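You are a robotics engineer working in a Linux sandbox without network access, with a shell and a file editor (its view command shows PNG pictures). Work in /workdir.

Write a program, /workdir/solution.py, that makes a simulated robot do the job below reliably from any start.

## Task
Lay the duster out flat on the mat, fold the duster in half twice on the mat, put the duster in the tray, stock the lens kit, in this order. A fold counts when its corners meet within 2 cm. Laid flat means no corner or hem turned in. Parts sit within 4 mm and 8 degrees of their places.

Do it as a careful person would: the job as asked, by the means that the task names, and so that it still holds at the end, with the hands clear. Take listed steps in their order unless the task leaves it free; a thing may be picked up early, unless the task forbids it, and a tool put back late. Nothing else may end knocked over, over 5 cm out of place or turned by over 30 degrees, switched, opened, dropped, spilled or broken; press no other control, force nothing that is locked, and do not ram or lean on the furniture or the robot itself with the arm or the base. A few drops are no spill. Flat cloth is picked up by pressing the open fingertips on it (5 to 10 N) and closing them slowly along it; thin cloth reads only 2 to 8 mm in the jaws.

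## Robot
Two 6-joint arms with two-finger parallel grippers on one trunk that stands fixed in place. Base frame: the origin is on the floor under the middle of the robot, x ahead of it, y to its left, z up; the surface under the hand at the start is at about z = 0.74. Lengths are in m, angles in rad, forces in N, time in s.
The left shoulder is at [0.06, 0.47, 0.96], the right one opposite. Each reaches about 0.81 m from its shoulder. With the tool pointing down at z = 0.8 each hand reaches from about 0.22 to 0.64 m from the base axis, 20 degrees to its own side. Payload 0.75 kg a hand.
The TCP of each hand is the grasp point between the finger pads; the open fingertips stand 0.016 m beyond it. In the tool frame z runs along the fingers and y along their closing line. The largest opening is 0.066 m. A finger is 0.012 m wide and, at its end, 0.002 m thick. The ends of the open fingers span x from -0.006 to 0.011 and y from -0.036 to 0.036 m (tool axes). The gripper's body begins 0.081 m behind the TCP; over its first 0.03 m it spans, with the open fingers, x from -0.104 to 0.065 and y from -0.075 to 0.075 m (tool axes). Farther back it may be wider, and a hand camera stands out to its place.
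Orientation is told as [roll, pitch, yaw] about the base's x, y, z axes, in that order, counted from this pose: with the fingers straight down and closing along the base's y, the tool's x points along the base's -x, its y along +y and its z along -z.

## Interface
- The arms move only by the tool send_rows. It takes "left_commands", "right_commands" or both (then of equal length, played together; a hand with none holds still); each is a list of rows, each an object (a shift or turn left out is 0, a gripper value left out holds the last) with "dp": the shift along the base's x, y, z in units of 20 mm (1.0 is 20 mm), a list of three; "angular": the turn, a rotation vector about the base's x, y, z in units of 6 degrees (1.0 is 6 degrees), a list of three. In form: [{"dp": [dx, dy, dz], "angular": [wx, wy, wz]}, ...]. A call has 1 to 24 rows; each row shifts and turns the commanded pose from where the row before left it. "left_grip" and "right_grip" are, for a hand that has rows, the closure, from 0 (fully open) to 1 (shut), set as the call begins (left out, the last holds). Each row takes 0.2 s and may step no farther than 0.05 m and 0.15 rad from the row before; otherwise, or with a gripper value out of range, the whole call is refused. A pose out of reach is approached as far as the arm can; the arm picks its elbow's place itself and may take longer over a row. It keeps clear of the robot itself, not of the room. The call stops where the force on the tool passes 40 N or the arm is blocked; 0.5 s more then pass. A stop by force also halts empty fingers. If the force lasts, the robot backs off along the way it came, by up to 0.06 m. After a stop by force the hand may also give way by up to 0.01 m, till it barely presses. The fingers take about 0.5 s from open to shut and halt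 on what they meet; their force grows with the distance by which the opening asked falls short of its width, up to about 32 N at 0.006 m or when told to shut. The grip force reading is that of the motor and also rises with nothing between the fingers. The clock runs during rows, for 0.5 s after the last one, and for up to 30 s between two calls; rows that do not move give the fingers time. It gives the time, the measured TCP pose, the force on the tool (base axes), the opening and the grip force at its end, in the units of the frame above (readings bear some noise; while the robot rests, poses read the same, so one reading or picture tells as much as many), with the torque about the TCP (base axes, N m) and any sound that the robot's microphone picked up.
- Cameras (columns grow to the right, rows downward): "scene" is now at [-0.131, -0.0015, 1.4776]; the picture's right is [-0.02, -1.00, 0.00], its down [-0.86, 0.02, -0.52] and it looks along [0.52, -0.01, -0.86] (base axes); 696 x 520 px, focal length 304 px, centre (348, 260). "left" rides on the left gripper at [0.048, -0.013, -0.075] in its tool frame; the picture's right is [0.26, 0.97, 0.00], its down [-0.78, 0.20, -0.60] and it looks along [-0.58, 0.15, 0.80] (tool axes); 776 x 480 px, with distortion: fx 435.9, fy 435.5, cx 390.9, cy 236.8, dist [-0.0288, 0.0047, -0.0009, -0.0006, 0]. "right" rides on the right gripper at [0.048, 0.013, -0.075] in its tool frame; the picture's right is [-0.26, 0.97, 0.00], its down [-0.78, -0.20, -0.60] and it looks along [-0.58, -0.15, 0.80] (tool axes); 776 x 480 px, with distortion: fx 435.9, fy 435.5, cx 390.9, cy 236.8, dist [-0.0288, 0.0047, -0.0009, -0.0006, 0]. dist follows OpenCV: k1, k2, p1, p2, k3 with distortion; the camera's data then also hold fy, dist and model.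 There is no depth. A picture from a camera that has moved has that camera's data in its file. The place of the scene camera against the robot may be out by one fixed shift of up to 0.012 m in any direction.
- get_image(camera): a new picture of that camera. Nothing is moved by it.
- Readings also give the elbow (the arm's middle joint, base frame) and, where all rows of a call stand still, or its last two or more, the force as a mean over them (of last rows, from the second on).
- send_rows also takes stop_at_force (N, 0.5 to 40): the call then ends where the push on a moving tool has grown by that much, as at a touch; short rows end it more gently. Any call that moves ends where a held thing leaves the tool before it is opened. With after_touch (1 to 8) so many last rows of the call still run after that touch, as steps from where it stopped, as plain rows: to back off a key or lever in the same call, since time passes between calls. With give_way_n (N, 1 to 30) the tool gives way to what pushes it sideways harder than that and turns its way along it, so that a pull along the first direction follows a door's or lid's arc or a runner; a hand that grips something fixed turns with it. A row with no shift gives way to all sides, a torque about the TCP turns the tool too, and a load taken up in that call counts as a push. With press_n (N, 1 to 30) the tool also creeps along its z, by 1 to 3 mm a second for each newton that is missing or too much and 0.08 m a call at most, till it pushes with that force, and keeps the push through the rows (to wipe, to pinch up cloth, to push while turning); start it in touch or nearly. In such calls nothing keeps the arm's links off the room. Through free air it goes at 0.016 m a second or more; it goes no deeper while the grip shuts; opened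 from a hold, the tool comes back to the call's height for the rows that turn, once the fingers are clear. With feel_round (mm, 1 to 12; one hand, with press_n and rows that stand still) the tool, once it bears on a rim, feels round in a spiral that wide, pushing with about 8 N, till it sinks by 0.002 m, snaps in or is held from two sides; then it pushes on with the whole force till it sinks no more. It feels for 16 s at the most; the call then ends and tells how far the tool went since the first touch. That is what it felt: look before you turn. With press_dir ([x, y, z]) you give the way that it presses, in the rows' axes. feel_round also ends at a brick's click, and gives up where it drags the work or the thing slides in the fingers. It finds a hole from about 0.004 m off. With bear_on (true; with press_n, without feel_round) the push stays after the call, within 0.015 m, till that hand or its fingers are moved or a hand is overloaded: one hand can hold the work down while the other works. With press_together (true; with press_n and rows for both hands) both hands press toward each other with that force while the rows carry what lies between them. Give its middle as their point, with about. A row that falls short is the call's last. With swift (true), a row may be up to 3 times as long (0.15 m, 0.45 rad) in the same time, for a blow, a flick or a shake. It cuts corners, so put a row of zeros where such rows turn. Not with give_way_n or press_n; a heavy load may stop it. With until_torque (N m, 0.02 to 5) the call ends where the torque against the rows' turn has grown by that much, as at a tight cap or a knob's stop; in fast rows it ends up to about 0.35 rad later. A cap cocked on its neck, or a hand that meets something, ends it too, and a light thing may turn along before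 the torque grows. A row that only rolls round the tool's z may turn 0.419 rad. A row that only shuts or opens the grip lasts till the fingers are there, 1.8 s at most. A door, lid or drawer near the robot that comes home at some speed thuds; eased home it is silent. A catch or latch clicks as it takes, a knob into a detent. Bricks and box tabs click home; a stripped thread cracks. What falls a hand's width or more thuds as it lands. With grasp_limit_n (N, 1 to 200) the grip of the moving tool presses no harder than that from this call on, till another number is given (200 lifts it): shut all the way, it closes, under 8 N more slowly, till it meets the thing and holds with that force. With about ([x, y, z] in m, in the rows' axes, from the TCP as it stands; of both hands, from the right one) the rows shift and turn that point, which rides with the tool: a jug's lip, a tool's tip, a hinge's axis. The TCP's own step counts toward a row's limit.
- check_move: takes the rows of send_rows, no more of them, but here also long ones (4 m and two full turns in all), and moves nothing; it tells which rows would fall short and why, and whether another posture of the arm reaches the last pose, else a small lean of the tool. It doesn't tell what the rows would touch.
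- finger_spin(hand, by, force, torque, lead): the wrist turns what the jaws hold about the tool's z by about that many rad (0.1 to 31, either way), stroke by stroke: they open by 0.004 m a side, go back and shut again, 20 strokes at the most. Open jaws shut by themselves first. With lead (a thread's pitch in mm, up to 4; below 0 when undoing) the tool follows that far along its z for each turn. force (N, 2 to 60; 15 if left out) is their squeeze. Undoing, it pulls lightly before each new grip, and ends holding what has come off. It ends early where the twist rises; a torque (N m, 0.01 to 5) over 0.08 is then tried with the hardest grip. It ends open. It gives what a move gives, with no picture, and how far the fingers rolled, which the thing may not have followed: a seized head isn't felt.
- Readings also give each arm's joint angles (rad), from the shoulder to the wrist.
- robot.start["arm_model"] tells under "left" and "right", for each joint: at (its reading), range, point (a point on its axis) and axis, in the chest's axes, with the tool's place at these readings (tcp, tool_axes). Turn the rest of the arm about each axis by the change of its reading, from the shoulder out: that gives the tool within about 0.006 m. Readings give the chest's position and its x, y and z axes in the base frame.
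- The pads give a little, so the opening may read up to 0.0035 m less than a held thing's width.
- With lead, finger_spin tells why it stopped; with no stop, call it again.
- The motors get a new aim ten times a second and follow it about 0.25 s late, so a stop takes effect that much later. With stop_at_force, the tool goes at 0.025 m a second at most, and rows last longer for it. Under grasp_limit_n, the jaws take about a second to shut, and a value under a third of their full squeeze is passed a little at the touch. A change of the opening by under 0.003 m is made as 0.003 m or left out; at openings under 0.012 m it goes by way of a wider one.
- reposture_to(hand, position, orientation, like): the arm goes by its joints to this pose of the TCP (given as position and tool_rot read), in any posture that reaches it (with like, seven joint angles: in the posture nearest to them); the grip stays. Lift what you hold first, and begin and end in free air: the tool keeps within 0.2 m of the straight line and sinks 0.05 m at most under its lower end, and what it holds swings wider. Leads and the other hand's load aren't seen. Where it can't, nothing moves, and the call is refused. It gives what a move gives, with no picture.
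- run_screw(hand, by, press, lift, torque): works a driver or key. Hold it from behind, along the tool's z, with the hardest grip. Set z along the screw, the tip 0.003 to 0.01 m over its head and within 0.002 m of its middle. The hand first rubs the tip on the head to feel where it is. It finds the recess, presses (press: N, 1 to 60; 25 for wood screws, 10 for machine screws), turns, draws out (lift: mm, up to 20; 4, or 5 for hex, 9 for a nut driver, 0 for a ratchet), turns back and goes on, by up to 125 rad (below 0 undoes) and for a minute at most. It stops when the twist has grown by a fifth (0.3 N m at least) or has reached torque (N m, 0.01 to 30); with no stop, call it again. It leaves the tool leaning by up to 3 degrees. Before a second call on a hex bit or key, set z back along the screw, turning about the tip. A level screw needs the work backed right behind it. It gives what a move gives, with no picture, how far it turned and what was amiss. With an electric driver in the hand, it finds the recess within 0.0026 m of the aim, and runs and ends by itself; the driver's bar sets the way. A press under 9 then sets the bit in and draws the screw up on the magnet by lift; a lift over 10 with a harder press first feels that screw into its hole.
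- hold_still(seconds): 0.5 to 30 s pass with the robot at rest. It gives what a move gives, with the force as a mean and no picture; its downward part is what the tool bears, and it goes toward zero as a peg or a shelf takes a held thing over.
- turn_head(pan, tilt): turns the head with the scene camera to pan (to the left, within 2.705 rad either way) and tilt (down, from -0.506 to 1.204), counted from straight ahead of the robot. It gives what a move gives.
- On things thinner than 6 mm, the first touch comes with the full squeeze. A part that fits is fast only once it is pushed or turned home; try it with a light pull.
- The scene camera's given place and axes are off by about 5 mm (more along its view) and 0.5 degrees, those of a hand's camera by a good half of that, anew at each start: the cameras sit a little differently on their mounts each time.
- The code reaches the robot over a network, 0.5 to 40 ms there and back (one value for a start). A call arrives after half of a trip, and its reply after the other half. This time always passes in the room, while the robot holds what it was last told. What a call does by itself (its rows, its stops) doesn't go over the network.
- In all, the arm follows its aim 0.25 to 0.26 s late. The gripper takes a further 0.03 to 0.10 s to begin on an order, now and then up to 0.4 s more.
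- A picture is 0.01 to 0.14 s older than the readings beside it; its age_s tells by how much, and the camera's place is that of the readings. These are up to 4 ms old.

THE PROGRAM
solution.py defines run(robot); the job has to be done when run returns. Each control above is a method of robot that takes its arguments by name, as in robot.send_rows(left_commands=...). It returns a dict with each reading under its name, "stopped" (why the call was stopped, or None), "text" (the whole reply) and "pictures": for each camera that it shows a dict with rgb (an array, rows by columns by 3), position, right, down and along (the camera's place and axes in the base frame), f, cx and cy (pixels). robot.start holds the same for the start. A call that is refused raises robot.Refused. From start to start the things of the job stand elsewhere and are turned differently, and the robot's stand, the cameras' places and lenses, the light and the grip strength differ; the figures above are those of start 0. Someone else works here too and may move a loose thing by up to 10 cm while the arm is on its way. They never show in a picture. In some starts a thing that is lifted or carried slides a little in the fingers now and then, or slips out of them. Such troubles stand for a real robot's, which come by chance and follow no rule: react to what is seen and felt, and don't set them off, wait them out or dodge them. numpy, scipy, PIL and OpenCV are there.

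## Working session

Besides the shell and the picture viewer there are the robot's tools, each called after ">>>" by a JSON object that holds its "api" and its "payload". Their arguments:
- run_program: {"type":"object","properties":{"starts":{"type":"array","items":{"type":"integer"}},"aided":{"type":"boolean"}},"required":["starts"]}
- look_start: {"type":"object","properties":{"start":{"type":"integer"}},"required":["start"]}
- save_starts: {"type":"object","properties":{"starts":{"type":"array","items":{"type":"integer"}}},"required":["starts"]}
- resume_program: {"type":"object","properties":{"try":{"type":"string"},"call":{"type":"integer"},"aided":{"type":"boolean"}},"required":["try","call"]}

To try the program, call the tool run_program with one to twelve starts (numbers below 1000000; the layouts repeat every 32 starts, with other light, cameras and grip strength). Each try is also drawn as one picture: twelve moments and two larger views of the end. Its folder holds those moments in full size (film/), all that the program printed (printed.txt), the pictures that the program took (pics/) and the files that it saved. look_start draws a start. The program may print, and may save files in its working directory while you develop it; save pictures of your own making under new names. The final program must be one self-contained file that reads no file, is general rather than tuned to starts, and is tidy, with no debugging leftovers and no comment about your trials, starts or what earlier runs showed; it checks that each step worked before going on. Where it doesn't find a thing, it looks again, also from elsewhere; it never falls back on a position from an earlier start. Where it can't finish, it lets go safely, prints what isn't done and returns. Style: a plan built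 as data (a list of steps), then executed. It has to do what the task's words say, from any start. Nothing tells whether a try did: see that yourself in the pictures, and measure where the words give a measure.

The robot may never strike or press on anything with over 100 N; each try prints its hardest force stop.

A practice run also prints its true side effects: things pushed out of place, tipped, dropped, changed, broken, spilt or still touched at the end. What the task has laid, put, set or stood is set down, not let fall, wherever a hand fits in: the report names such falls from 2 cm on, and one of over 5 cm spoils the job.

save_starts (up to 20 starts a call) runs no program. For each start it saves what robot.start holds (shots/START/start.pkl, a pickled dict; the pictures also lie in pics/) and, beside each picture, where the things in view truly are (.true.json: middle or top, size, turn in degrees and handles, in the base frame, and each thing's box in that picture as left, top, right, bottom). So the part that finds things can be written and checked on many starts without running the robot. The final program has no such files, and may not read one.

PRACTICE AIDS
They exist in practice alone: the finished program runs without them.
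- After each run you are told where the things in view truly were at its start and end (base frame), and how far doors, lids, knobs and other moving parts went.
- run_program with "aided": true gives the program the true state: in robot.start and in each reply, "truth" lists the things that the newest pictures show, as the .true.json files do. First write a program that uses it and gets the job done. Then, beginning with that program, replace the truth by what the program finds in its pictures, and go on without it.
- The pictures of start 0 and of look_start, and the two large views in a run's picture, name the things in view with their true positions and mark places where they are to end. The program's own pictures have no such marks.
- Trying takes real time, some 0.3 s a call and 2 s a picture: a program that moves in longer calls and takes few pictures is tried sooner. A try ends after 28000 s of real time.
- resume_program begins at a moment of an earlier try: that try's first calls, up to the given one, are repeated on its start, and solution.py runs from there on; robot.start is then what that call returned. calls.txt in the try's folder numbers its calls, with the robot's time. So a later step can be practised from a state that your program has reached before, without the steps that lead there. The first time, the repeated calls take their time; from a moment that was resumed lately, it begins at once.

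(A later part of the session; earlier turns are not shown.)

```bash
cd /workdir; cat src/30_arms.py src/40_pinch.py
```

```text
# ---------------------------------------------------------------- the robot

class Rig:
    """Moves the arms and takes pictures, correcting both by what calibrate found."""

    def __init__(self, robot):
        self.robot, self.state = robot, robot.start
        self.errors = {camera: np.zeros(9) for camera in ("scene", *HANDS)}
        self.random = np.random.default_rng(0)
        self.backdrop = None
        self.layered = False  # whether the duster may lie in layers that cling together
        self.covered = None  # where the corners lie that the second fold has covered
        self.trail = dict.fromkeys(HANDS, 1)  # 1 where held cloth leaves the jaws towards the heading yaw, else -1

    def reading(self, hand):
        axes = Rotation.from_euler("xyz", self.state[hand + "_tool_rot"]).as_matrix() @ FINGERS_DOWN
        return np.array(self.state[hand + "_position"]), axes

    def corrected(self, hand, p, axes, sign=1):
        twist = sign * posture(hand, p, axes)[1] @ self.errors[hand][:6]
        return p + twist[3:], turn(twist[:3]) @ axes

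    def tool(self, hand):
        return self.corrected(hand, *self.reading(hand))

    def tips(self, hand):
        p, axes = self.tool(hand)
        return p + FINGERTIP * axes[:, 2]

    def pose(self, hand):
        p, axes = self.tool(hand)
        lean = np.degrees(np.arccos(np.clip(-axes[2, 2], -1, 1))) * towards(heading(axes[:, 2]))
        yaw, ahead = heading((leaning(*lean).T @ axes)[:, 1]) - 90, bearing(hand, p)
        return np.r_[p, ahead + wrap(yaw - ahead), lean]

    def width(self, hand):
        return self.state[hand + "_width"]

    def force(self, hand):
        return np.array(self.state[hand + "_contact_force"])

    def shot(self, camera):
        """An uncorrected view, and a function that corrects it for given errors."""
        view = View.of(self.robot.get_image(camera=camera)["pictures"][camera])
        if camera == "scene":
            return view, lambda errors: view.moved(errors[:6], view.position)
        p, axes = self.reading(camera)
        twists = posture(camera, p, axes)[1]
        return view, lambda errors: view.moved(
            twists @ errors[:6] + np.r_[0, 0, 0, axes @ errors[6:]], p)

    def look(self, camera):
        return self.shot(camera)[1](self.errors[camera])

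    def send(self, rows, grip=None, **options):
        """Play rows of (shift, turn) for each hand; grip gives openings. True if all were played."""
        for hand, opening in (grip or {}).items():
            options[hand + "_grip"] = 1 - opening / FULL_OPENING
        for first in range(0, max(map(len, rows.values())), 24):
            commands = {hand + "_commands": [{"dp": list(shift / 0.02), "angular": list(np.degrees(spin) / 6)}
                                             for shift, spin in steps[first:first + 24]]
                        for hand, steps in rows.items()}
            self.state = self.robot.send_rows(**commands, **options)
            show(self, rows)  #D
            if self.state["stopped"] or "short by" in self.state["text"]:
                return False
        return True

    def shift(self, shifts, step=0.02, rows=1, **options):
        rows = max(rows, *(int(np.ceil(norm(shift) / step)) for shift in shifts.values()))
        return self.send({hand: [(np.asarray(shift, float) / rows, np.zeros(3))] * rows
                          for hand, shift in shifts.items()}, **options)

    def stay(self, hands, rows=1, **options):
        return self.shift({hand: np.zeros(3) for hand in hands}, rows=rows, **options)

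    def rows_through(self, paths):
        rows = {}
        for hand, poses in paths.items():
            stations = [self.reading(hand)] + [self.corrected(hand, pose[:3], tool_axes(*pose[3:]), -1) for pose in poses]
            rows[hand] = [(b[0] - a[0], turn_between(a[1], b[1])) for a, b in zip(stations, stations[1:])]
        split = {hand: [] for hand in rows}
        for together in zip(*rows.values()):
            parts = 1 + int(max(max(norm(shift) / 0.049, norm(spin) / 0.145) for shift, spin in together))
            for hand, (shift, spin) in zip(rows, together):
                split[hand] += [(shift / parts, spin / parts)] * parts
        return split

    def move(self, paths, step=0.04, exact=False, **options):
        """Take each hand through its poses (one, or as many as the other's), leaning it where reach needs that."""
        paths = {hand: np.vstack([self.pose(hand), path]) for hand, path in paths.items()}
        for hand, path in paths.items():
            ahead = np.full(len(path), path[1, 3]) if exact else bearing(hand, path.T)
            path[:, 3] = ahead + wrap(path[:, 3] - ahead)
        dense = {hand: [] for hand in paths}
        for leg in range(1, max(map(len, paths.values()))):
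            count = 1 + int(max(max(norm(change[:3]) / step, norm(change[3:]) / 6)
                                for change in (path[leg] - path[leg - 1] for path in paths.values())))
            for hand, path in paths.items():
                dense[hand] += [pose if exact else within_reach(hand, pose)
                                for pose in np.linspace(*path[leg - 1:leg + 1], count + 1)[1:]]
        for _ in range(5):
            if self.send(self.rows_through(dense), **options):
                return True
            done = np.argmin(sum(norm((np.array(poses) - self.pose(hand)) * POSE_SCALE, axis=1)
                                 for hand, poses in dense.items()))
            dense = {hand: poses[done + 2:] for hand, poses in dense.items()}
            if "left the tool" not in (self.state["stopped"] or "left the tool") or not any(dense.values()):
                break
        return False

    def settle(self, poses, within=0.0015, exact=False, **options):
        """Repeat a short move till the soft joints have really got there, or what lies below holds the hand up."""
        poses = {hand: np.array(pose if exact else within_reach(hand, pose)) for hand, pose in poses.items()}
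        for attempt in range(4):
            for hand, pose in poses.items():
                if attempt and self.force(hand)[2] > 12:
                    pose[2] = max(pose[2], self.pose(hand)[2])
            misses = [self.pose(hand) - pose for hand, pose in poses.items()]
            if all(norm(miss[:3]) < within and norm(miss[3:]) < 500 * within for miss in misses):
                break
            self.move(poses, step=0.02, exact=exact, **options)

    def miss(self, hand, pose):
        """The turn and the shift that would take a hand to a pose."""
        p, axes = self.tool(hand)
        return np.r_[turn_between(axes, tool_axes(*pose[3:])), pose[:3] - p]

    def swoop(self, fixes, drop, deeper=0.0, **options):
        """Back off with every joint and come straight down again, moved by a fix, so that the joints stick as before."""
        rows = {}
        for hand, fix in fixes.items():
            twists = posture(hand, *self.reading(hand))[1]
            rates = np.linalg.solve(twists, np.r_[0, 0, 0, UP])
            way = np.where(np.abs(rates) > 0.5, np.sign(rates), [-1, 1, 1, 1, 1, 1])
            up = np.r_[0, 0, 0, UP] * drop
            aside = twists @ (way * np.radians([1.2, 0.8, 0.8, 3, 3, 3]))
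            aside[5] = 0.006
            steps = [up, aside] + [(fix - aside) / 2] * 2 + [-up / 3] * round(3 + 3 * deeper / drop)
            rows[hand] = [(step[3:], step[:3]) for step in steps]
        return self.send(rows, **options)

    def rise(self, hands, z):
        self.shift({hand: UP * max(0.0, z - self.pose(hand)[2]) for hand in hands}, step=0.03)

    def park(self, hands=HANDS):
        away = [hand for hand in hands if norm(self.pose(hand)[:3] - PARKED[hand][:3]) > 0.04]
        if away:
            self.move({hand: [np.r_[self.pose(hand)[:2], max(self.pose(hand)[2], 0.93), self.pose(hand)[3:]],
                              PARKED[hand]] for hand in away})

    def calibrate(self, shots, mat):
        """Refine the errors of joints and cameras, and the mat's place, by views of the mat's border."""
        joints = np.r_[np.radians([0.5, 0.5, 0.5, 2, 2, 3]), [0.0005] * 3]
        spread = np.r_[np.radians([0.5] * 3), [0.01] * 6, joints, joints]
        cameras = ("scene", *HANDS)
        known = np.array([self.errors[camera] for camera in cameras])
        seen = [(cameras.index(camera), correct, mat_border(view.rgb)) for camera, view, correct in shots]

        def misfit(x):
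            errors = known + (x[2:] * spread).reshape(3, 9)
            return np.concatenate([off_border(correct(errors[i]), pixels, mat + x[:2] / 100) * 0.2
                                   for i, correct, pixels in seen if len(pixels) > 20] + [x[2:] * 0.5])

        x = least_squares(misfit, np.zeros(29), loss="soft_l1", f_scale=0.5).x
        self.errors = dict(zip(cameras, known + (x[2:] * spread).reshape(3, 9)))
        log("calibrated", mat + x[:2] / 100, [(c, np.degrees(e[:6]).round(2).tolist(), (e[6:] * 1000).round(1).tolist()) if c != "scene" else (np.degrees(e[:3]).round(2).tolist(), (e[3:6] * 1000).round(1).tolist()) for c, e in self.errors.items()], "rms px", np.sqrt(np.mean(misfit(x)[:-27] ** 2)) * 5, [len(s[2]) for s in seen])  #D
        return mat + x[:2] / 100


SURVEY = [
    {"left": (-0.08, 0.17, 0.97, -55, 0, 0), "right": (-0.17, -0.24, 0.97, 50, 6, 8)},
    {"left": (0.02, 0.20, 0.88, -115, 0, 0), "right": (-0.13, -0.20, 0.88, 5, 20, 2)},
    {"left": (0.0, 0.07, 0.88, 15, 10, 3), "right": (-0.15, -0.22, 0.88, 95, 0, 15)},
]


def survey(rig):
    """Find the mat, and calibrate the arms and cameras on it. Returns its centre."""
    rig.move({hand: PARKED[hand] for hand in HANDS}, grip=dict.fromkeys(HANDS, FULL_OPENING))
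    for pan, tilt in [(0.22, 0.9), (0.0, 1.0), (0.45, 0.9)]:
        rig.state = rig.robot.turn_head(pan=pan, tilt=tilt)
        shots = [("scene", *rig.shot("scene"))]
        table = shots[0][1].from_above([0.5, 0.2], 0.45, 0.002)
        places = table.places(pixels_of(mat_mask(table.rgb)))
        if len(places) and np.all(np.abs(np.ptp(places, axis=0) - 2 * MAT_HALF) < 0.06):
            break
    else:
        raise Failed("the mat was not found")
    mat, rig.backdrop = (places.min(0) + places.max(0)) / 2, shots[0][1].rgb
    fingers = {hand: [] for hand in HANDS}
    for poses in SURVEY:
        rig.move({hand: np.add(pose, [*mat, 0, 0, 0, 0]) for hand, pose in poses.items()})
        rig.stay(HANDS)
        for hand in HANDS:
            shots.append((hand, *rig.shot(hand)))
            fingers[hand].append(shots[-1][1].in_frame(*rig.reading(hand)))
    for hand in HANDS:
        rig.errors[hand][6:] = camera_offset(fingers[hand])
    log("OFFSETS", [rig.errors[hand][6:] * 1000 for hand in HANDS])  #D
    return rig.calibrate(shots, mat)


# ---------------------------------------------------------------- taking hold of cloth

PRESS = {"press_n": 7, "press_dir": [0, 0, -1]}
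FIRM_PRESS = {**PRESS, "press_n": 14, "bear_on": True}
PINCH_OPENING = 0.05


def wrist_for(hand, point, pleat, leeway, least_tilt=0, margin=0.015):
    """(cost, yaw, tilt) of the best way to pinch up a pleat of that heading at a point, or None."""
    ahead = bearing(hand, point)
    options = []
    for off in range(-leeway, leeway + 1, 5 if leeway < 30 else 10):
        for yaw in (ahead + wrap(pleat + off - ahead), ahead + wrap(pleat + off + 180 - ahead)):
            if abs(yaw - ahead) > 115:
                continue
            for tilt in range(least_tilt, 42, 3):
                if all(reachable(hand, tips_at(point + side * margin * towards(ahead), z, yaw, tilt))
                       for side, z in [(1, TABLE), (-1, TABLE), (0, TABLE + 0.06)]):
                    options.append((abs(off) + 0.3 * tilt + 0.1 * abs(yaw - ahead), yaw, tilt))
                    break
    return min(options, default=None)


def roll_of(rig, hand):
    return np.degrees(np.arcsin(rig.tool(hand)[1][2, 1]))


def lopsided(rig, hand):
    """Where the table bears on the open fingers: 1 at one fingertip, -1 at the other, 0 at both alike."""
    force = rig.force(hand)
    torque = rig.state[hand + "_wrist_torque"] - np.cross(lowest_edge(rig.tool(hand)[1]), force)
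    return torque[:2] @ towards(rig.pose(hand)[3]) / (max(force[2], 8) * rig.width(hand) / 2)


def press_level(rig, hands):
    """Press the open fingertips on the table, and roll each hand till both of them bear."""
    rig.stay(hands, rows=5, **FIRM_PRESS)
    still, steps, before = np.zeros(3), dict.fromkeys(hands, np.radians(1.1)), dict.fromkeys(hands, 0)
    for _ in range(8):
        sides = {hand: lopsided(rig, hand) for hand in hands}
        log("level", [(hand[0], round(roll_of(rig, hand), 2), round(sides[hand], 2), rig.force(hand)[2], (rig.tips(hand) * 1000).round(1).tolist()) for hand in hands])  #D
        uneven = [hand for hand in hands if abs(sides[hand]) > 0.45]
        if not uneven:
            break
        rows = {}
        for hand in uneven:
            steps[hand] *= 0.6 if sides[hand] * before[hand] < 0 else 1
            before[hand] = np.clip(sides[hand], -1, 1)
            rows[hand] = [(still, at(towards(rig.pose(hand)[3]), 0) * steps[hand] * before[hand]), (still, still)]
        rig.send(rows, **FIRM_PRESS)


@dataclass
class Hold:
    """Where to pinch: at a tip of the cloth, in a pleat of that heading.

    With an offset the outer fingertip stands that far from the tip; without, the jaws close across the tip.
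    """
    tip: Tip
    pleat: float
    offset: np.ndarray = None

    @classmethod
    def across(cls, tip):
        return cls(tip, heading(tip.outward))

    def wrist(self, hand):
        if self.offset is None:
            return wrist_for(hand, self.tip.point - 0.02 * self.tip.outward, self.pleat, 50)
        return wrist_for(hand, self.tip.point + self.offset - 0.01 * self.tip.outward, self.pleat, 20, 15)


def viewpoint(point, z, yaw, tilt, aside=0.0):
    """A pose from which the hand's camera sees a point between the open fingers."""
    pose = tips_at(point, z, yaw, tilt)
    pose[:3] = at(point, z) - tool_axes(*pose[3:]) @ [-0.028, aside, 0.095]
    return pose


def height_of(views, point):
    """The height of the cloth's border, which the first view shows over a point of the table."""
    masks = [duster_mask(view.rgb) for view in views]
    pixel = views[0].project(at(point, TABLE))
    steps = np.linspace(-0.012, 0.012, 25)
    square = np.array([(x, y, 0) for x in steps for y in steps])

    def mismatch(z):
        points = views[0].on_plane(pixel, z) + square
        one, other = (sample(mask, view.project(points)) for mask, view in zip(masks, views))
        return np.mean(one != other) + 0.3 * (z - TABLE)

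    return min(TABLE + np.arange(0, 0.05, 0.002), key=mismatch)


def pinch_spot(views, hold, yaw, opening):
    """Where to close the jaws, from two close views of the tip; None if it is not there."""
    def cloth_at(z, around, radius):
        chart = views[0].from_above(around, 0.08, 0.0005, z)
        mask = opened(duster_mask(chart.rgb), 5)
        places = chart.places(pixels_of(mask))
        return chart, mask, places[norm(places - around, axis=1) < radius]

    _, _, cloth = cloth_at(TABLE, hold.tip.point, 0.035 if hold.offset is not None else 0.05)
    if len(cloth) < 50:
        save("p", views[0].rgb, text="none")  #D
        return None
    seen = cloth[np.argmax(cloth @ hold.tip.outward)]
    z = height_of(views, seen)
    end = views[0].on_plane(views[0].project(at(seen, TABLE)), z)[:2]
    chart, mask, cloth = cloth_at(z, end, 0.025)
    across, steps = towards(yaw + 90), np.arange(-0.05, 0.0501, 0.001)
    if hold.offset is not None:
        spot = end + hold.offset - across * np.sign(across @ hold.tip.outward) * opening / 2
    else:
        inward = unit(cloth.mean(0) - end)
        for depth in np.arange(0.014, 0.029, 0.002):
            covered = steps[sample(mask, chart.pixels(end + depth * inward + steps[:, None] * across))]
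            if len(covered) > 1000 * opening + 3:
                break
        if len(covered) == 0:
            return None
        slack = max(0, (np.ptp(covered) - opening) / 2 - 0.003)
        middle = (covered[0] + covered[-1]) / 2
        spot = end + depth * inward + across * (middle - np.clip(middle, -slack, slack))
    save("p", chart.rgb, chart.pixels(np.array([hold.tip.point, end, spot + across * opening / 2, spot - across * opening / 2])), f"z{(z - TABLE) * 1000:.0f} {off_corner(at(end, z))}")  #D
    return spot


def holding(rig, hand):
    return 0.0002 < rig.width(hand) < 0.025 and rig.state[hand + "_grip_force"] > 1.5


def touch_down(rig, spots, wrists, opening, within, aim=None):
    """Press the fingertips on the spots, after rehearsing the way in the air; land again where they miss.

    within gives each hand's leeway along its heading and along its jaws.  After each landing, aim may tell a better spot.
    """
    hover = 0.016
    poses = {hand: tips_at(spot, TABLE + hover, *wrists[hand]) for hand, spot in spots.items()}
    rig.move({hand: [pose + np.r_[height * UP, 0, 0, 0] for height in (0.03, 0.004)] for hand, pose in poses.items()},
             step=0.03, grip=dict.fromkeys(spots, opening))
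    for _ in range(2):
        rig.swoop({hand: rig.miss(hand, pose) for hand, pose in poses.items()}, 0.015)
    fixes, drop, deeper = {hand: rig.miss(hand, pose) * 0.7 for hand, pose in poses.items()}, 0.015, hover
    for attempt in range(8):
        rig.swoop(fixes, drop, deeper)
        rig.stay(fixes, rows=4, **PRESS)
        if aim:
            poses = {hand: tips_at(aim(hand), TABLE + hover, *wrists[hand]) for hand in fixes}
        misses = {hand: rig.miss(hand, poses[hand]) * [1, 1, 1, 1, 1, 0] for hand in fixes}
        log("TOUCH", *[(h, (m[3:5] * 1000).round(1).tolist(), np.degrees(m[:3]).round(1).tolist(), rig.force(h)) for h, m in misses.items()])  #D
        fixes = {hand: miss * (0.8 if attempt else 1) for hand, miss in misses.items() if np.any(
            np.abs(miss[3:5] @ towards(wrists[hand][0] + np.array([0, 90]))) > np.multiply(within[hand], 1 + 0.1 * attempt))}
        drop, deeper = 0.021, 0.0
        if not fixes:
            break


def shut_on(rig, hands):
    """Close the pressed fingertips along the cloth. Returns the hands that missed, lifted clear."""
    for hand in hands: hp(rig, hand)  #D
    for _ in range(2):
        if rig.stay(hands, grip=dict.fromkeys(hands, 0), grasp_limit_n=30, **PRESS) and all(
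                rig.width(hand) < 0.01 for hand in hands):
            break
    for hand in hands: log("CLOSED", _calls[0], hand, rig.width(hand), rig.state[hand + "_grip_force"])  #D
    rig.shift(dict.fromkeys(hands, 0.014 * UP), step=0.002, grip=dict.fromkeys(hands, 0), grasp_limit_n=200)
    for hand in hands: hp(rig, hand); log("SHUT", _calls[0], hand, rig.width(hand), rig.state[hand + "_grip_force"], rig.tips(hand), rig.force(hand)[2], own())  #D
    missed = [hand for hand in hands if not holding(rig, hand)]
    if missed:
        rig.shift(dict.fromkeys(missed, 0.03 * UP))
    return missed


def close_on(rig, spots, wrists, opening, lift=0.055):
    """Press the fingertips on the spots, close them along the cloth and lift. Returns the hands that missed."""
    poses = {hand: tips_at(spot, TABLE + 0.009, *wrists[hand]) for hand, spot in spots.items()}
    rig.move({hand: [pose + np.r_[height * UP, 0, 0, 0] for height in (0.04, 0.012)] for hand, pose in poses.items()},
             step=0.02, grip=dict.fromkeys(spots, opening))
    rig.settle(poses, 0.002)
    press_level(rig, spots)
    for _ in range(3):
        if rig.stay(spots, grip=dict.fromkeys(spots, 0), grasp_limit_n=30, **PRESS) and all(
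                rig.width(hand) < 0.006 for hand in spots):
            break
    rig.shift({hand: lift * UP for hand in spots}, grip=dict.fromkeys(spots, 0), grasp_limit_n=200)
    for hand in spots: log("PINCH", hand, opening, wrists[hand], rig.width(hand), off_corner(rig.tips(hand)))  #D
    return [hand for hand in spots if not holding(rig, hand)]


def pinch(rig, holds):
    """Pinch up the cloth at each given hand's hold. True if every hand has it."""
    wrists = {hand: hold.wrist(hand)[1:] for hand, hold in holds.items()}
    waiting, opening = list(holds), PINCH_OPENING
    for hand, hold in holds.items():
        rig.trail[hand] = -np.sign(hold.tip.outward @ towards(wrists[hand][0]))
    rig.rise(waiting, 0.86)
    for attempt in range(3):
        views = {hand: [] for hand in waiting}
        for aside in (0.03, 0.0):
            poses = {hand: viewpoint(holds[hand].tip.point, TABLE, *wrists[hand], aside * SIDE_OF[hand])
                     for hand in waiting}
            if aside and not attempt:
                poses = {hand: [np.r_[pose[:2], 0.88, pose[3:]], pose] for hand, pose in poses.items()}
            rig.move(poses, grip=dict.fromkeys(waiting, FULL_OPENING))
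            for hand in waiting:
                views[hand].insert(0, rig.look(hand))
        spots = {hand: pinch_spot(views[hand], holds[hand], wrists[hand][0], opening) for hand in waiting}
        if any(spot is None for spot in spots.values()):
            return False
        waiting = close_on(rig, spots, wrists, opening)
        if not waiting:
            return True
        opening = min(FULL_OPENING, opening + 0.008)
    return False


def let_go(rig, hands, opening=0.03):
    rig.stay(hands, grip=dict.fromkeys(hands, opening))
    rig.rise(hands, 0.86)


def set_down(rig, hands):
    rig.move({hand: rig.pose(hand) - np.r_[max(0, rig.tips(hand)[2] - TABLE - 0.02) * UP, 0, 0, 0] for hand in hands})
    let_go(rig, hands)


def span(rig):
    return norm(rig.tips("left") - rig.tips("right"))


def stretch(rig, most):
    """Part the hands till the cloth is taut, or to the given width."""
    apart = unit(rig.tips("left") - rig.tips("right"))
    for _ in range(4):
        before = span(rig)
        if before > most - 0.004 or not all(holding(rig, hand) for hand in HANDS):
            break
        way = apart * (most + 0.006 - before) / 2
        rig.shift({"left": way, "right": -way}, step=0.004, stop_at_force=5)
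        log("stretch", before, span(rig))  #D
        if span(rig) < before + 0.004:
            break


def stroke_wrist(hand, start, end):
    farthest = max(start, end, key=lambda p: norm(p - SHOULDER[hand][:2]))
    return wrist_for(hand, farthest, bearing(hand, farthest), 0, 2, margin=0.002)


def share_in_reach(hand, start, shift):
    """How much of a stroke along the table a hand can make."""
    return next((share for share in np.arange(1, 0, -0.025) if stroke_wrist(hand, start, start + share * shift)), 0)


def drag(rig, strokes, wrists=None, opening=0):
    """Press the fingertips of each hand on the cloth at a start and slide it along the table to an end."""
    wrists = wrists or {hand: stroke_wrist(hand, *stroke)[1:] for hand, stroke in strokes.items()}
    rig.move({hand: [tips_at(start, TABLE + height, *wrists[hand]) for height in (0.05, 0.018)]
              for hand, (start, _) in strokes.items()}, grip=dict.fromkeys(strokes, opening))
    rig.settle({hand: tips_at(start, TABLE + 0.01, *wrists[hand]) for hand, (start, _) in strokes.items()}, 0.004)
    rig.stay(strokes, rows=6, **PRESS)
    begun = {hand: rig.tips(hand)[:2] for hand in strokes}
    ordered = dict(begun)
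    pieces = 1 + int(max(norm(end - start) for start, end in strokes.values()) / 0.03)
    for piece in range(1, pieces + 4):
        ways = {hand: begun[hand] + (end - start) * min(1, piece / pieces) - rig.tips(hand)[:2]
                for hand, (start, end) in strokes.items()}
        if piece > pieces and max(ways[hand] @ unit(end - start) for hand, (start, end) in strokes.items()) < 0.002:
            break
        rig.shift({hand: at(way, 0) for hand, way in ways.items()}, step=0.007, **PRESS)
        ordered = {hand: ordered[hand] + ways[hand] for hand in strokes}
    log("SLID", [((end - start) * 1000, (rig.tips(hand)[:2] - begun[hand]) * 1000, (ordered[hand] - begun[hand]) * 1000) for hand, (start, end) in strokes.items()])  #D
    still = np.zeros(3)
    rig.send({hand: [(at(rig.tips(hand)[:2] - ordered[hand], 0) / 3, still)] * 3 + [(0.016 * UP, still)] * 3
              for hand in strokes})
    log("LIFTED", [(rig.tips(hand) - at(begun[hand], TABLE)) * 1000 for hand in strokes])  #D
```

```bash
cd /workdir; cat src/60_fold.py src/85_tray.py
```

```text
# ---------------------------------------------------------------- folding

FOLD_OPENING, WIDE_OPENING = 0.046, 0.056
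SKEW = 0.003


def look_closely(rig, points, wrists):
    """A picture from each hand of its point on the table."""
    rig.rise(points, 0.83)
    rig.move({hand: viewpoint(point, TABLE + 0.02, *wrists[hand]) for hand, point in points.items()},
             grip=dict.fromkeys(points, FULL_OPENING))
    rig.stay(points)
    return {hand: rig.look(hand) for hand in points}


def corner_in(view, point, outward):
    """The cloth's outermost place near a point."""
    chart = view.from_above(point - 0.02 * unit(outward), 0.04, 0.0005, TABLE + 0.002)
    places = chart.places(pixels_of(largest(opened(duster_mask(chart.rgb), 3))))
    if len(places) < 200:
        raise Failed("the duster is not where it was")
    corner = places[np.argsort(places @ outward)[-6:]].mean(0)
    save("p", chart.rgb, chart.pixels(np.array([point, corner])), f"{off_corner(corner)}"); log("CORNER", point, corner, ((corner - own()[off_corner(corner)[0], :2]) * 1000).round(1))  #D
    return corner


def stagger(view, corner, outward):
    """How far apart the layers' corners are round the outermost: those in the outline, and those where seams meet."""
    chart = view.from_above(corner - 0.02 * unit(outward), 0.045, 0.0005, TABLE + 0.003)
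    cloth = largest(opened(duster_mask(chart.rgb), 3))
    seams = np.clip(gaussian_laplace(np.log(chart.rgb[..., :2].mean(2) + 12), 1.8), 0, 0.006)
    seams = cv2.dilate(seams, np.ones((3, 3))) * grown(cloth, 9)

    def seam_runs(way):
        line = cv2.line(np.zeros((81, 81)), (40, 40), (40 - 36 * towards(way)[::-1]).round().astype(int).tolist(), 1)
        return cv2.filter2D(seams, -1, line / line.sum()) > 0.0048

    meeting = grown(cloth, 3)
    for side in (135, -135):
        meeting &= np.any([seam_runs(heading(outward) + side + off) for off in range(-25, 26, 5)], axis=0)
    inner = chart.places(cv2.connectedComponentsWithStats(grown(meeting, 3).astype(np.uint8))[3][1:])
    places = chart.places(pixels_of(cloth))
    outer = places[np.argmax(places @ towards(heading(outward) + np.array([-24, 24])), axis=0)]
    corners = np.vstack([outer, inner[norm(inner - corner, axis=1) < 0.035]])
    save("q", chart.rgb, chart.pixels(corners), f"{norm(corners[:, None] - corners, axis=2).max() * 1000:.0f} {gaps() and gaps()[0]}"); dump("stag", (view.rgb, view.position, view.axes, view.lens, view.distortion, corner, outward, own()))  #D
    return norm(corners[:, None] - corners, axis=2).max()


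def loose_corners(rig, hand, point, outward, wrist):
    """The outermost of the loose corners near a point, and their stagger, from a close look."""
    view = look_closely(rig, {hand: point - 0.014 * unit(outward)}, {hand: wrist})[hand]
    corner = corner_in(view, point, outward)
    return corner, stagger(view, corner, outward)


def side_middles(rig, sheet, wrists):
    """The middles of the sheet's left and right side, each from its hand's close looks at the ends."""
    ends = {hand: [] for hand in HANDS}
    for picks in ({"left": 0, "right": 2}, {"left": 3, "right": 1}):
        views = look_closely(rig, {hand: sheet.corners[i] for hand, i in picks.items()}, wrists)
        for hand, i in picks.items():
            outward = sum(unit(sheet.corners[i] - sheet.corners[(i + step) % 4]) for step in (-1, 1))
            ends[hand].append(corner_in(views[hand], sheet.corners[i], outward))
    return {hand: np.mean(ends[hand], axis=0) for hand in HANDS}


def border_in(view, point, outward, z=TABLE + 0.001):
    """Where the cloth ends, on a line through a point near its border."""
    line = point + np.arange(-0.035, 0.035, 0.0003)[:, None] * outward
    cloth = sample(duster_mask(view.rgb), view.project(np.c_[line, np.full(len(line), z)]))
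    ends = [i for i in np.flatnonzero(cloth[:-20]) if not cloth[i + 1:i + 21].any() and cloth[max(0, i - 20):i + 1].mean() > 0.5]
    if not ends:
        raise Failed("the duster's edge is not where it was")
    return min(line[ends], key=lambda end: norm(end - point))


def heading_across(sheet):
    return heading(np.sum(sheet.corners * [[1], [-1], [-1], [1]], axis=0))


def side_spots(rig, sheet, wrists):
    """The places on the sheet's left and right border at which the crease is to end.

    Its slight skew sets the upper layer back by some of what it gains on the inside of the second fold.
    """
    across, behind = towards(heading_across(sheet)), towards(heading_across(sheet) + 90)
    ends = {hand: middle + SIDE_OF[hand] * SKEW * behind for hand, middle in side_middles(rig, sheet, wrists).items()}
    views = look_closely(rig, ends, wrists)
    spots = {hand: border_in(views[hand], ends[hand], SIDE_OF[hand] * across) for hand in HANDS}
    # A raised border seems to lie farther in to a hand that sees it aslant.
    spots["right"] -= max(0, (spots["right"] - sheet.corners[1:3].mean(0)) @ across - 0.006) * across
    return spots


def require_hold(rig, hands=HANDS):
    if not all(holding(rig, hand) for hand in hands):
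        raise Failed("the duster slipped")


def wrist_at_right(point, along):
    """How the right hand reaches a border that runs square to along: its yaw and tilt, and the added depth."""
    for spare in (0.01, 0.005, 0.0, -0.005, -0.01):
        reach = wrist_for("right", point + spare * towards(bearing("right", point)), along, 25, 11, margin=0.0)
        if reach:
            log("WRIST", point, along, reach, spare)  #D
            return reach[1:], 0.4 * FOLD_OPENING * abs(np.sin(np.radians(reach[1] - along)))
    raise Failed("the duster is out of reach")


def crest_poses(right, along, width, z, wrists, lean=(0, 0)):
    """Poses with the fingertips on a level line that starts at the right hand; wrists are (turn, tilt) against it."""
    return {hand: leant(tips_at(right + width * towards(along) * (hand == "left"), z, along + wrists[hand][0],
                                wrists[hand][1], along), np.array(lean)) for hand in HANDS}


def follow(rig, stations, **options):
    rig.move({hand: [station[hand] for station in stations] for hand in HANDS}, **options)
    require_hold(rig)


def trail_doubled(rig, width, end, wrists):
    """Lift the held crest till the cloth hangs free, turn it to run ahead, and trail it down to the right."""
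    run = 0.175
    right, begun = rig.tips("right")[:2], heading(rig.tips("left") - rig.tips("right"))
    stations = [crest_poses(right + share * (end + [0, run] - right), (1 - share) * begun, width, 0.92, wrists)
                for share in np.linspace(0, 1, 7)]
    follow(rig, stations, step=0.025)
    rig.settle(stations[-1], 0.003)
    rig.look("scene"); log("R hung", own(), span(rig), width, [rig.pose(h)[3:].round() for h in HANDS])  #D
    course = [(1, 0.145, 0), (0.78, 0.118, 0.25), (0.52, 0.075, 0.6), (0.3, 0.035, 0.9), (0.14, 0.012, 1), (0, 0.01, 1)]
    stations = [crest_poses(end + [0, share * run], 0, width, TABLE + height, wrists, (0, 20 * lean))
                for share, height, lean in course]
    follow(rig, stations[:-1], step=0.015)
    for _ in range(2):
        follow(rig, stations[-1:], step=0.01)
    rig.look("scene"); log("R down", _calls[0], own(), span(rig), rig.tips("left"), rig.tips("right"), [rig.pose(h)[3:].round() for h in HANDS])  #D


def fold_once(rig, mat):
    """Lift the duster by its middle and lay it down doubled. The right hand keeps the near end of the crease."""
    sheet = sheet_seen(rig, mat, "before")
    log("R flat", own())  #D
    rig.layered = True
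    along = heading_across(sheet)
    right, deeper = wrist_at_right(sheet.corners[1:3].mean(0) + 0.015 * towards(along), along)
    wrists, inward = {"left": (along, 10), "right": right}, {"left": -towards(along), "right": towards(along)}
    borders = side_spots(rig, sheet, wrists)
    slack = np.clip(SIDE - norm(borders["left"] - borders["right"]) - 0.004, 0, 0.012)
    log("SLACK", slack, norm(borders["left"] - borders["right"]), borders)  #D
    borders["right"] += (deeper - 0.004) * inward["right"]
    waiting = HANDS
    for depth, opening in [(0.011, FOLD_OPENING), (0.012, FOLD_OPENING + 0.004), (0.015, WIDE_OPENING)]:
        touch_down(rig, {hand: borders[hand] + depth * inward[hand] for hand in waiting}, wrists, opening,
                   dict.fromkeys(HANDS, (0.003, 0.0014)))
        waiting = shut_on(rig, waiting)
        if not waiting:
            break
    require_hold(rig)
    end = np.array([max(0.285, mat[0] - MAT_HALF[0] - 0.005) + 0.008 + deeper, max(0.09, mat[1] - MAT_HALF[1] + 0.03)])
    trail_doubled(rig, span(rig) + 0.002 + slack, end, {"left": (0, 10), "right": (right[0] - along, 5)})
    rig.stay(LEFT, grip={"left": 0.02})
    rig.shift({"left": np.array([0, -0.02, 0.012])}, step=0.01)
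    rig.shift({"left": np.array([0, -0.01, 0.03])}, step=0.01, grip={"left": FULL_OPENING})


def end_corners(rig, end):
    """The loose corners at the doubled duster's far (1) or near (-1) end."""
    guess = rig.tips("right")[:2] + [0.149 + end * SIDE / 2, 0.14]
    return loose_corners(rig, "left", guess, np.array([end, 1.0]), (-90, 10))


def lies_doubled(rig, mat):
    """Whether the loose corners meet at both ends, and lie where those of one exact half would."""
    if not holding(rig, "right"):
        return False
    (far, far_stagger), (near, near_stagger) = (end_corners(rig, end) for end in (1, -1))
    widths = np.array([far[1], near[1]]) - rig.tips("right")[1]
    log("R doubled", _calls[0], own(), gaps(), far, near, rig.tips("right"), "seen", np.round([far_stagger * 1000, near_stagger * 1000, (norm(far - near) - SIDE) * 1000, *widths * 1000]).astype(int).tolist())  #D
    return max(far_stagger, near_stagger) < 0.022 and abs(norm(far - near) - SIDE) < 0.016 and np.all(np.abs(widths - 0.135) < 0.02)


def between_tips(point, yaw, tilt, lean, back=0.0):
    """The pose with the middle of the fingertips that far short of a point."""
    wrist = np.r_[yaw, tilt * towards(lean)]
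    return np.r_[point - (FINGERTIP + back) * tool_axes(*wrist)[:, 2], wrist]


def take_loose_corners(rig, corner):
    """Stand the near edge up by the crease, and take both layers by their faces, close to their corners."""
    foot, length = at(corner, TABLE + 0.002), corner[1] - rig.tips("right")[1]
    slope, ahead, wrist = np.radians(42), towards(-48), (-68, 43, -78)
    edge, into = np.r_[np.cos(slope) * ahead, np.sin(slope)], np.r_[np.sin(slope) * ahead, -np.cos(slope)]
    for pull, along, bite in [(0.011, 0.052, 0.022), (0.016, 0.062, 0.025), (0.021, 0.07, 0.028)]:
        top = between_tips(foot + (length + pull) * edge + 0.009 * into, -30, 45, 88)
        rig.move({"right": [(top + rig.pose("right")) / 2 + [-0.012, -0.012, 0.006, 0, 0, 0], top]}, step=0.012)
        rig.settle({"right": top}, 0.003)
        require_hold(rig, RIGHT)
        spot = foot + along * edge + bite * into + 0.002 * np.cross(edge, into)
        rig.move({"left": between_tips(spot, *wrist, 0.06)}, exact=True, grip={"left": 0.06})
        for back in (0.035, 0.0):
            rig.settle({"left": between_tips(spot, *wrist, back)}, 0.002, exact=True)
        cp(rig, "left", "at", np.linspace(foot, foot + length * edge, 12)); log("R at", _calls[0], rig.tips("left"), spot, rig.tips("right"), own())  #D
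        for squeeze in (30, 200):
            rig.stay(LEFT, grip={"left": 0}, grasp_limit_n=squeeze)
        cp(rig, "left", f"shut {rig.width('left')}"); log("R shut", _calls[0], rig.width("left"), rig.width("right"), own(), span(rig))  #D
        if 0.0013 < rig.width("left") < 0.0045:
            return
        rig.stay(LEFT, grip={"left": 0.06})
        rig.move({"left": between_tips(spot, *wrist, 0.06)}, exact=True)
    raise Failed("the duster's corners were not caught")


def edge_poses(right, along, width, height, wrists):
    """Poses that hold an edge level from the right hand's place on; wrists are those for an edge that runs along y."""
    places = {"left": right + width * towards(along), "right": np.array(right)}
    return {hand: between_tips(at(places[hand], TABLE + height), yaw + along - 90, tilt, lean + along - 90)
            for hand, (yaw, tilt, lean) in zip(HANDS, wrists)}


def pat(rig, spot):
    """Press the layers together lightly with the left hand."""
    above, over, near = (tips_at(spot, TABLE + height, -135, 10, -45) for height in (0.08, 0.03, 0.02))
    rig.move({"left": [above, over]}, grip={"left": 0.02})
    rig.settle({"left": near}, 0.003)
    rig.stay(LEFT, rows=10, **{**PRESS, "press_n": 3})
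    rig.shift({"left": 0.06 * UP})


def fold_twice(rig, mat):
    """Take the near end of the doubled duster, draw the far end into reach, and lay the one on the other."""
    corner, y = end_corners(rig, -1)[0], rig.tips("right")[1]
    length = corner[1] - y
    take_loose_corners(rig, corner)
    width, far = span(rig) - 0.004, np.array([max(0.468, mat[0] - MAT_HALF[0] + 0.168), corner[1] + 0.005])

    def carry(course):
        follow(rig, [edge_poses([far[0] - short, y], 90, width, height, (left, (right_yaw, 52, 80)))
                     for short, height, left, right_yaw in course], step=0.02, exact=True)
        rig.stay(HANDS)

    carry([(far[0] - 0.33, 0.11, (-85, 10, -80), -35), (0.228, 0.14, (-85, 10, -80), -35),
           (0.17, 0.138, (-80, 8, -90), -65), (0.13, 0.131, (-72, 8, -90), -80)])
    view = rig.look("left")
    for _ in range(2):
        far = corner_in(view, far, np.array([1.0, 1.0]))
    cp(rig, "left", "far", [at(far, TABLE)]); log("R far", _calls[0], own(), [rig.tips(h) for h in HANDS], far)  #D
    if stagger(view, far, np.array([1.0, 1.0])) > 0.026:
        raise Failed("the duster's layers have parted")
    rig.covered, y = far, far[1] - length
    carry([(0.09, 0.113, (-85, 8, -110), -95), (0.055, 0.078, (-90, 12, -140), -108)])
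    end = border_in(rig.look("right"), np.array([far[0], y + 0.035]), towards(0), TABLE + 0.003)
    cp(rig, "right", "end", [at(end, TABLE)]); log("R over", _calls[0], own(), [rig.tips(h) for h in HANDS], end)  #D
    ahead, aside = towards(heading(far - end) - 90), unit(far - end)
    right = far - length * aside - 0.0235 * ahead
    along = heading(width * aside - 0.017 * ahead)
    for back, height in [(0.018, 0.04), (0.008, 0.025), (0, 0.02), (0, 0.019)]:
        follow(rig, [edge_poses(right - back * ahead, along, width, height, [(-90, 32, -170), (-122, 50, 68)])],
               step=0.01, exact=True)
    for h in HANDS: cp(rig, h, f"{h} down")  #D
    log("R down", _calls[0], own(), [rig.tips(h) for h in HANDS], right, [rig.width(h) for h in HANDS])  #D
    rig.stay(HANDS, grip=dict.fromkeys(HANDS, 0.02))
    rig.shift({"left": np.array([0.025, 0, 0.02]), "right": np.array([0.005, 0, 0.03])}, step=0.008)
    rig.shift(dict.fromkeys(HANDS, 0.05 * UP))
    log("R end", _calls[0], own(), gaps())  #D
    pat(rig, sheet_seen(rig, mat).corners[0] - 0.022)


def lies_quartered(rig, mat):
    """Whether the duster lies as a square of half its side, with its four corners together."""
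    sheet = sheet_seen(rig, mat, "quartered?")
    log("R shape", sheet.sides, sheet.gaps, sheet.waviness)  #D
    if not is_square(sheet, mat, SIDE / 2, 0.026, 0.02):
        return False
    corner, apart = loose_corners(rig, "left", sheet.corners[0], sheet.corners[0] - sheet.corners[2], (-125, 25))
    overlap = norm(np.maximum(corner - rig.covered, 0))
    log("R quartered", apart, overlap, gaps(), own())  #D
    return apart < 0.0195 and overlap < 0.016


# ---------------------------------------------------------------- putting the duster in the tray

BAY, BAY_HALF = np.array([-0.140, 0.0]), 0.103
INTO_BAY = [(-0.08, 0.04, 0.805, 95), (-0.04, -0.008, 0.80, 120), (0.02, -0.036, 0.79, 135), (0.061, -0.053, 0.757, 135)]


def rack_seen(rig, mat):
    for again in (False, True):
        rack = take_stock(rig, mat, [], again)[0]
        if rack is not None:
            return rack
    raise Failed("the tray was not found")


def put_in_tray(rig, mat):
    """Draw the folded duster over the tray's rim by the corner where its creases meet, which binds all layers."""
    rack = rack_seen(rig, mat)
    sheet = sheet_seen(rig, mat, "twice")
    inward = unit(sheet.corners[0] - sheet.corners[2])
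    reach = wrist_for("right", sheet.corners[2] + 0.025 * inward, heading(inward), 0)
    if reach is None:
        raise Failed("the duster is out of reach")
    wrists = {"right": reach[1:]}
    for depth in (0.014, 0.017, 0.021):
        corner = corner_in(look_closely(rig, {"right": sheet.corners[2]}, wrists)["right"], sheet.corners[2], -inward)
        touch_down(rig, {"right": corner + depth * inward}, wrists, 0.062, {"right": (0.003, 0.004)})
        if not shut_on(rig, RIGHT):
            break
    require_hold(rig, RIGHT)
    log("R taken", rig.width("right"), gaps(), own())  #D
    start = rig.tips("right")[:2]
    poses = [tips_at(start - 0.007 * inward, 0.785, *reach[1:]), tips_at(start - [0.02, 0.05], 0.80, reach[1] + 20)]
    poses += [tips_at(placed(BAY + [[x, y]], rack)[0, 0], z, rack[3] + yaw) for x, y, z, yaw in INTO_BAY]
    rig.move({"right": poses}, step=0.015)
    rig.move({"right": poses[-1]})
    let_go(rig, RIGHT, 0.02)


def outline_in_bay(rig, mat):
    """The duster's outline if it lies within the tray's bay and has a quarter's size; else None."""
    rack = rack_seen(rig, mat)
    middle = placed(BAY[None], rack)[0, 0, :2]
    outline = duster_outline(rig, middle, "in tray?")
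    offsets = (outline - middle) @ np.c_[towards(rack[3]), towards(rack[3] + 90)]
    log("R bay", np.abs(offsets).max(0), area_of(outline))  #D
    return outline if np.abs(offsets).max() < BAY_HALF + 0.02 and 0.018 < area_of(outline) < 0.034 else None


def lies_in_tray(rig, mat):
    """Whether the duster lies in the tray with its corners still together."""
    outline = outline_in_bay(rig, mat)
    if outline is None:
        return False
    corners = Sheet.of(outline).corners
    apart = loose_corners(rig, "right", corners[3], corners[3] - corners[1], (-45, 0))[1]
    log("R intray", apart, gaps(), own())  #D
    return apart < 0.021
```

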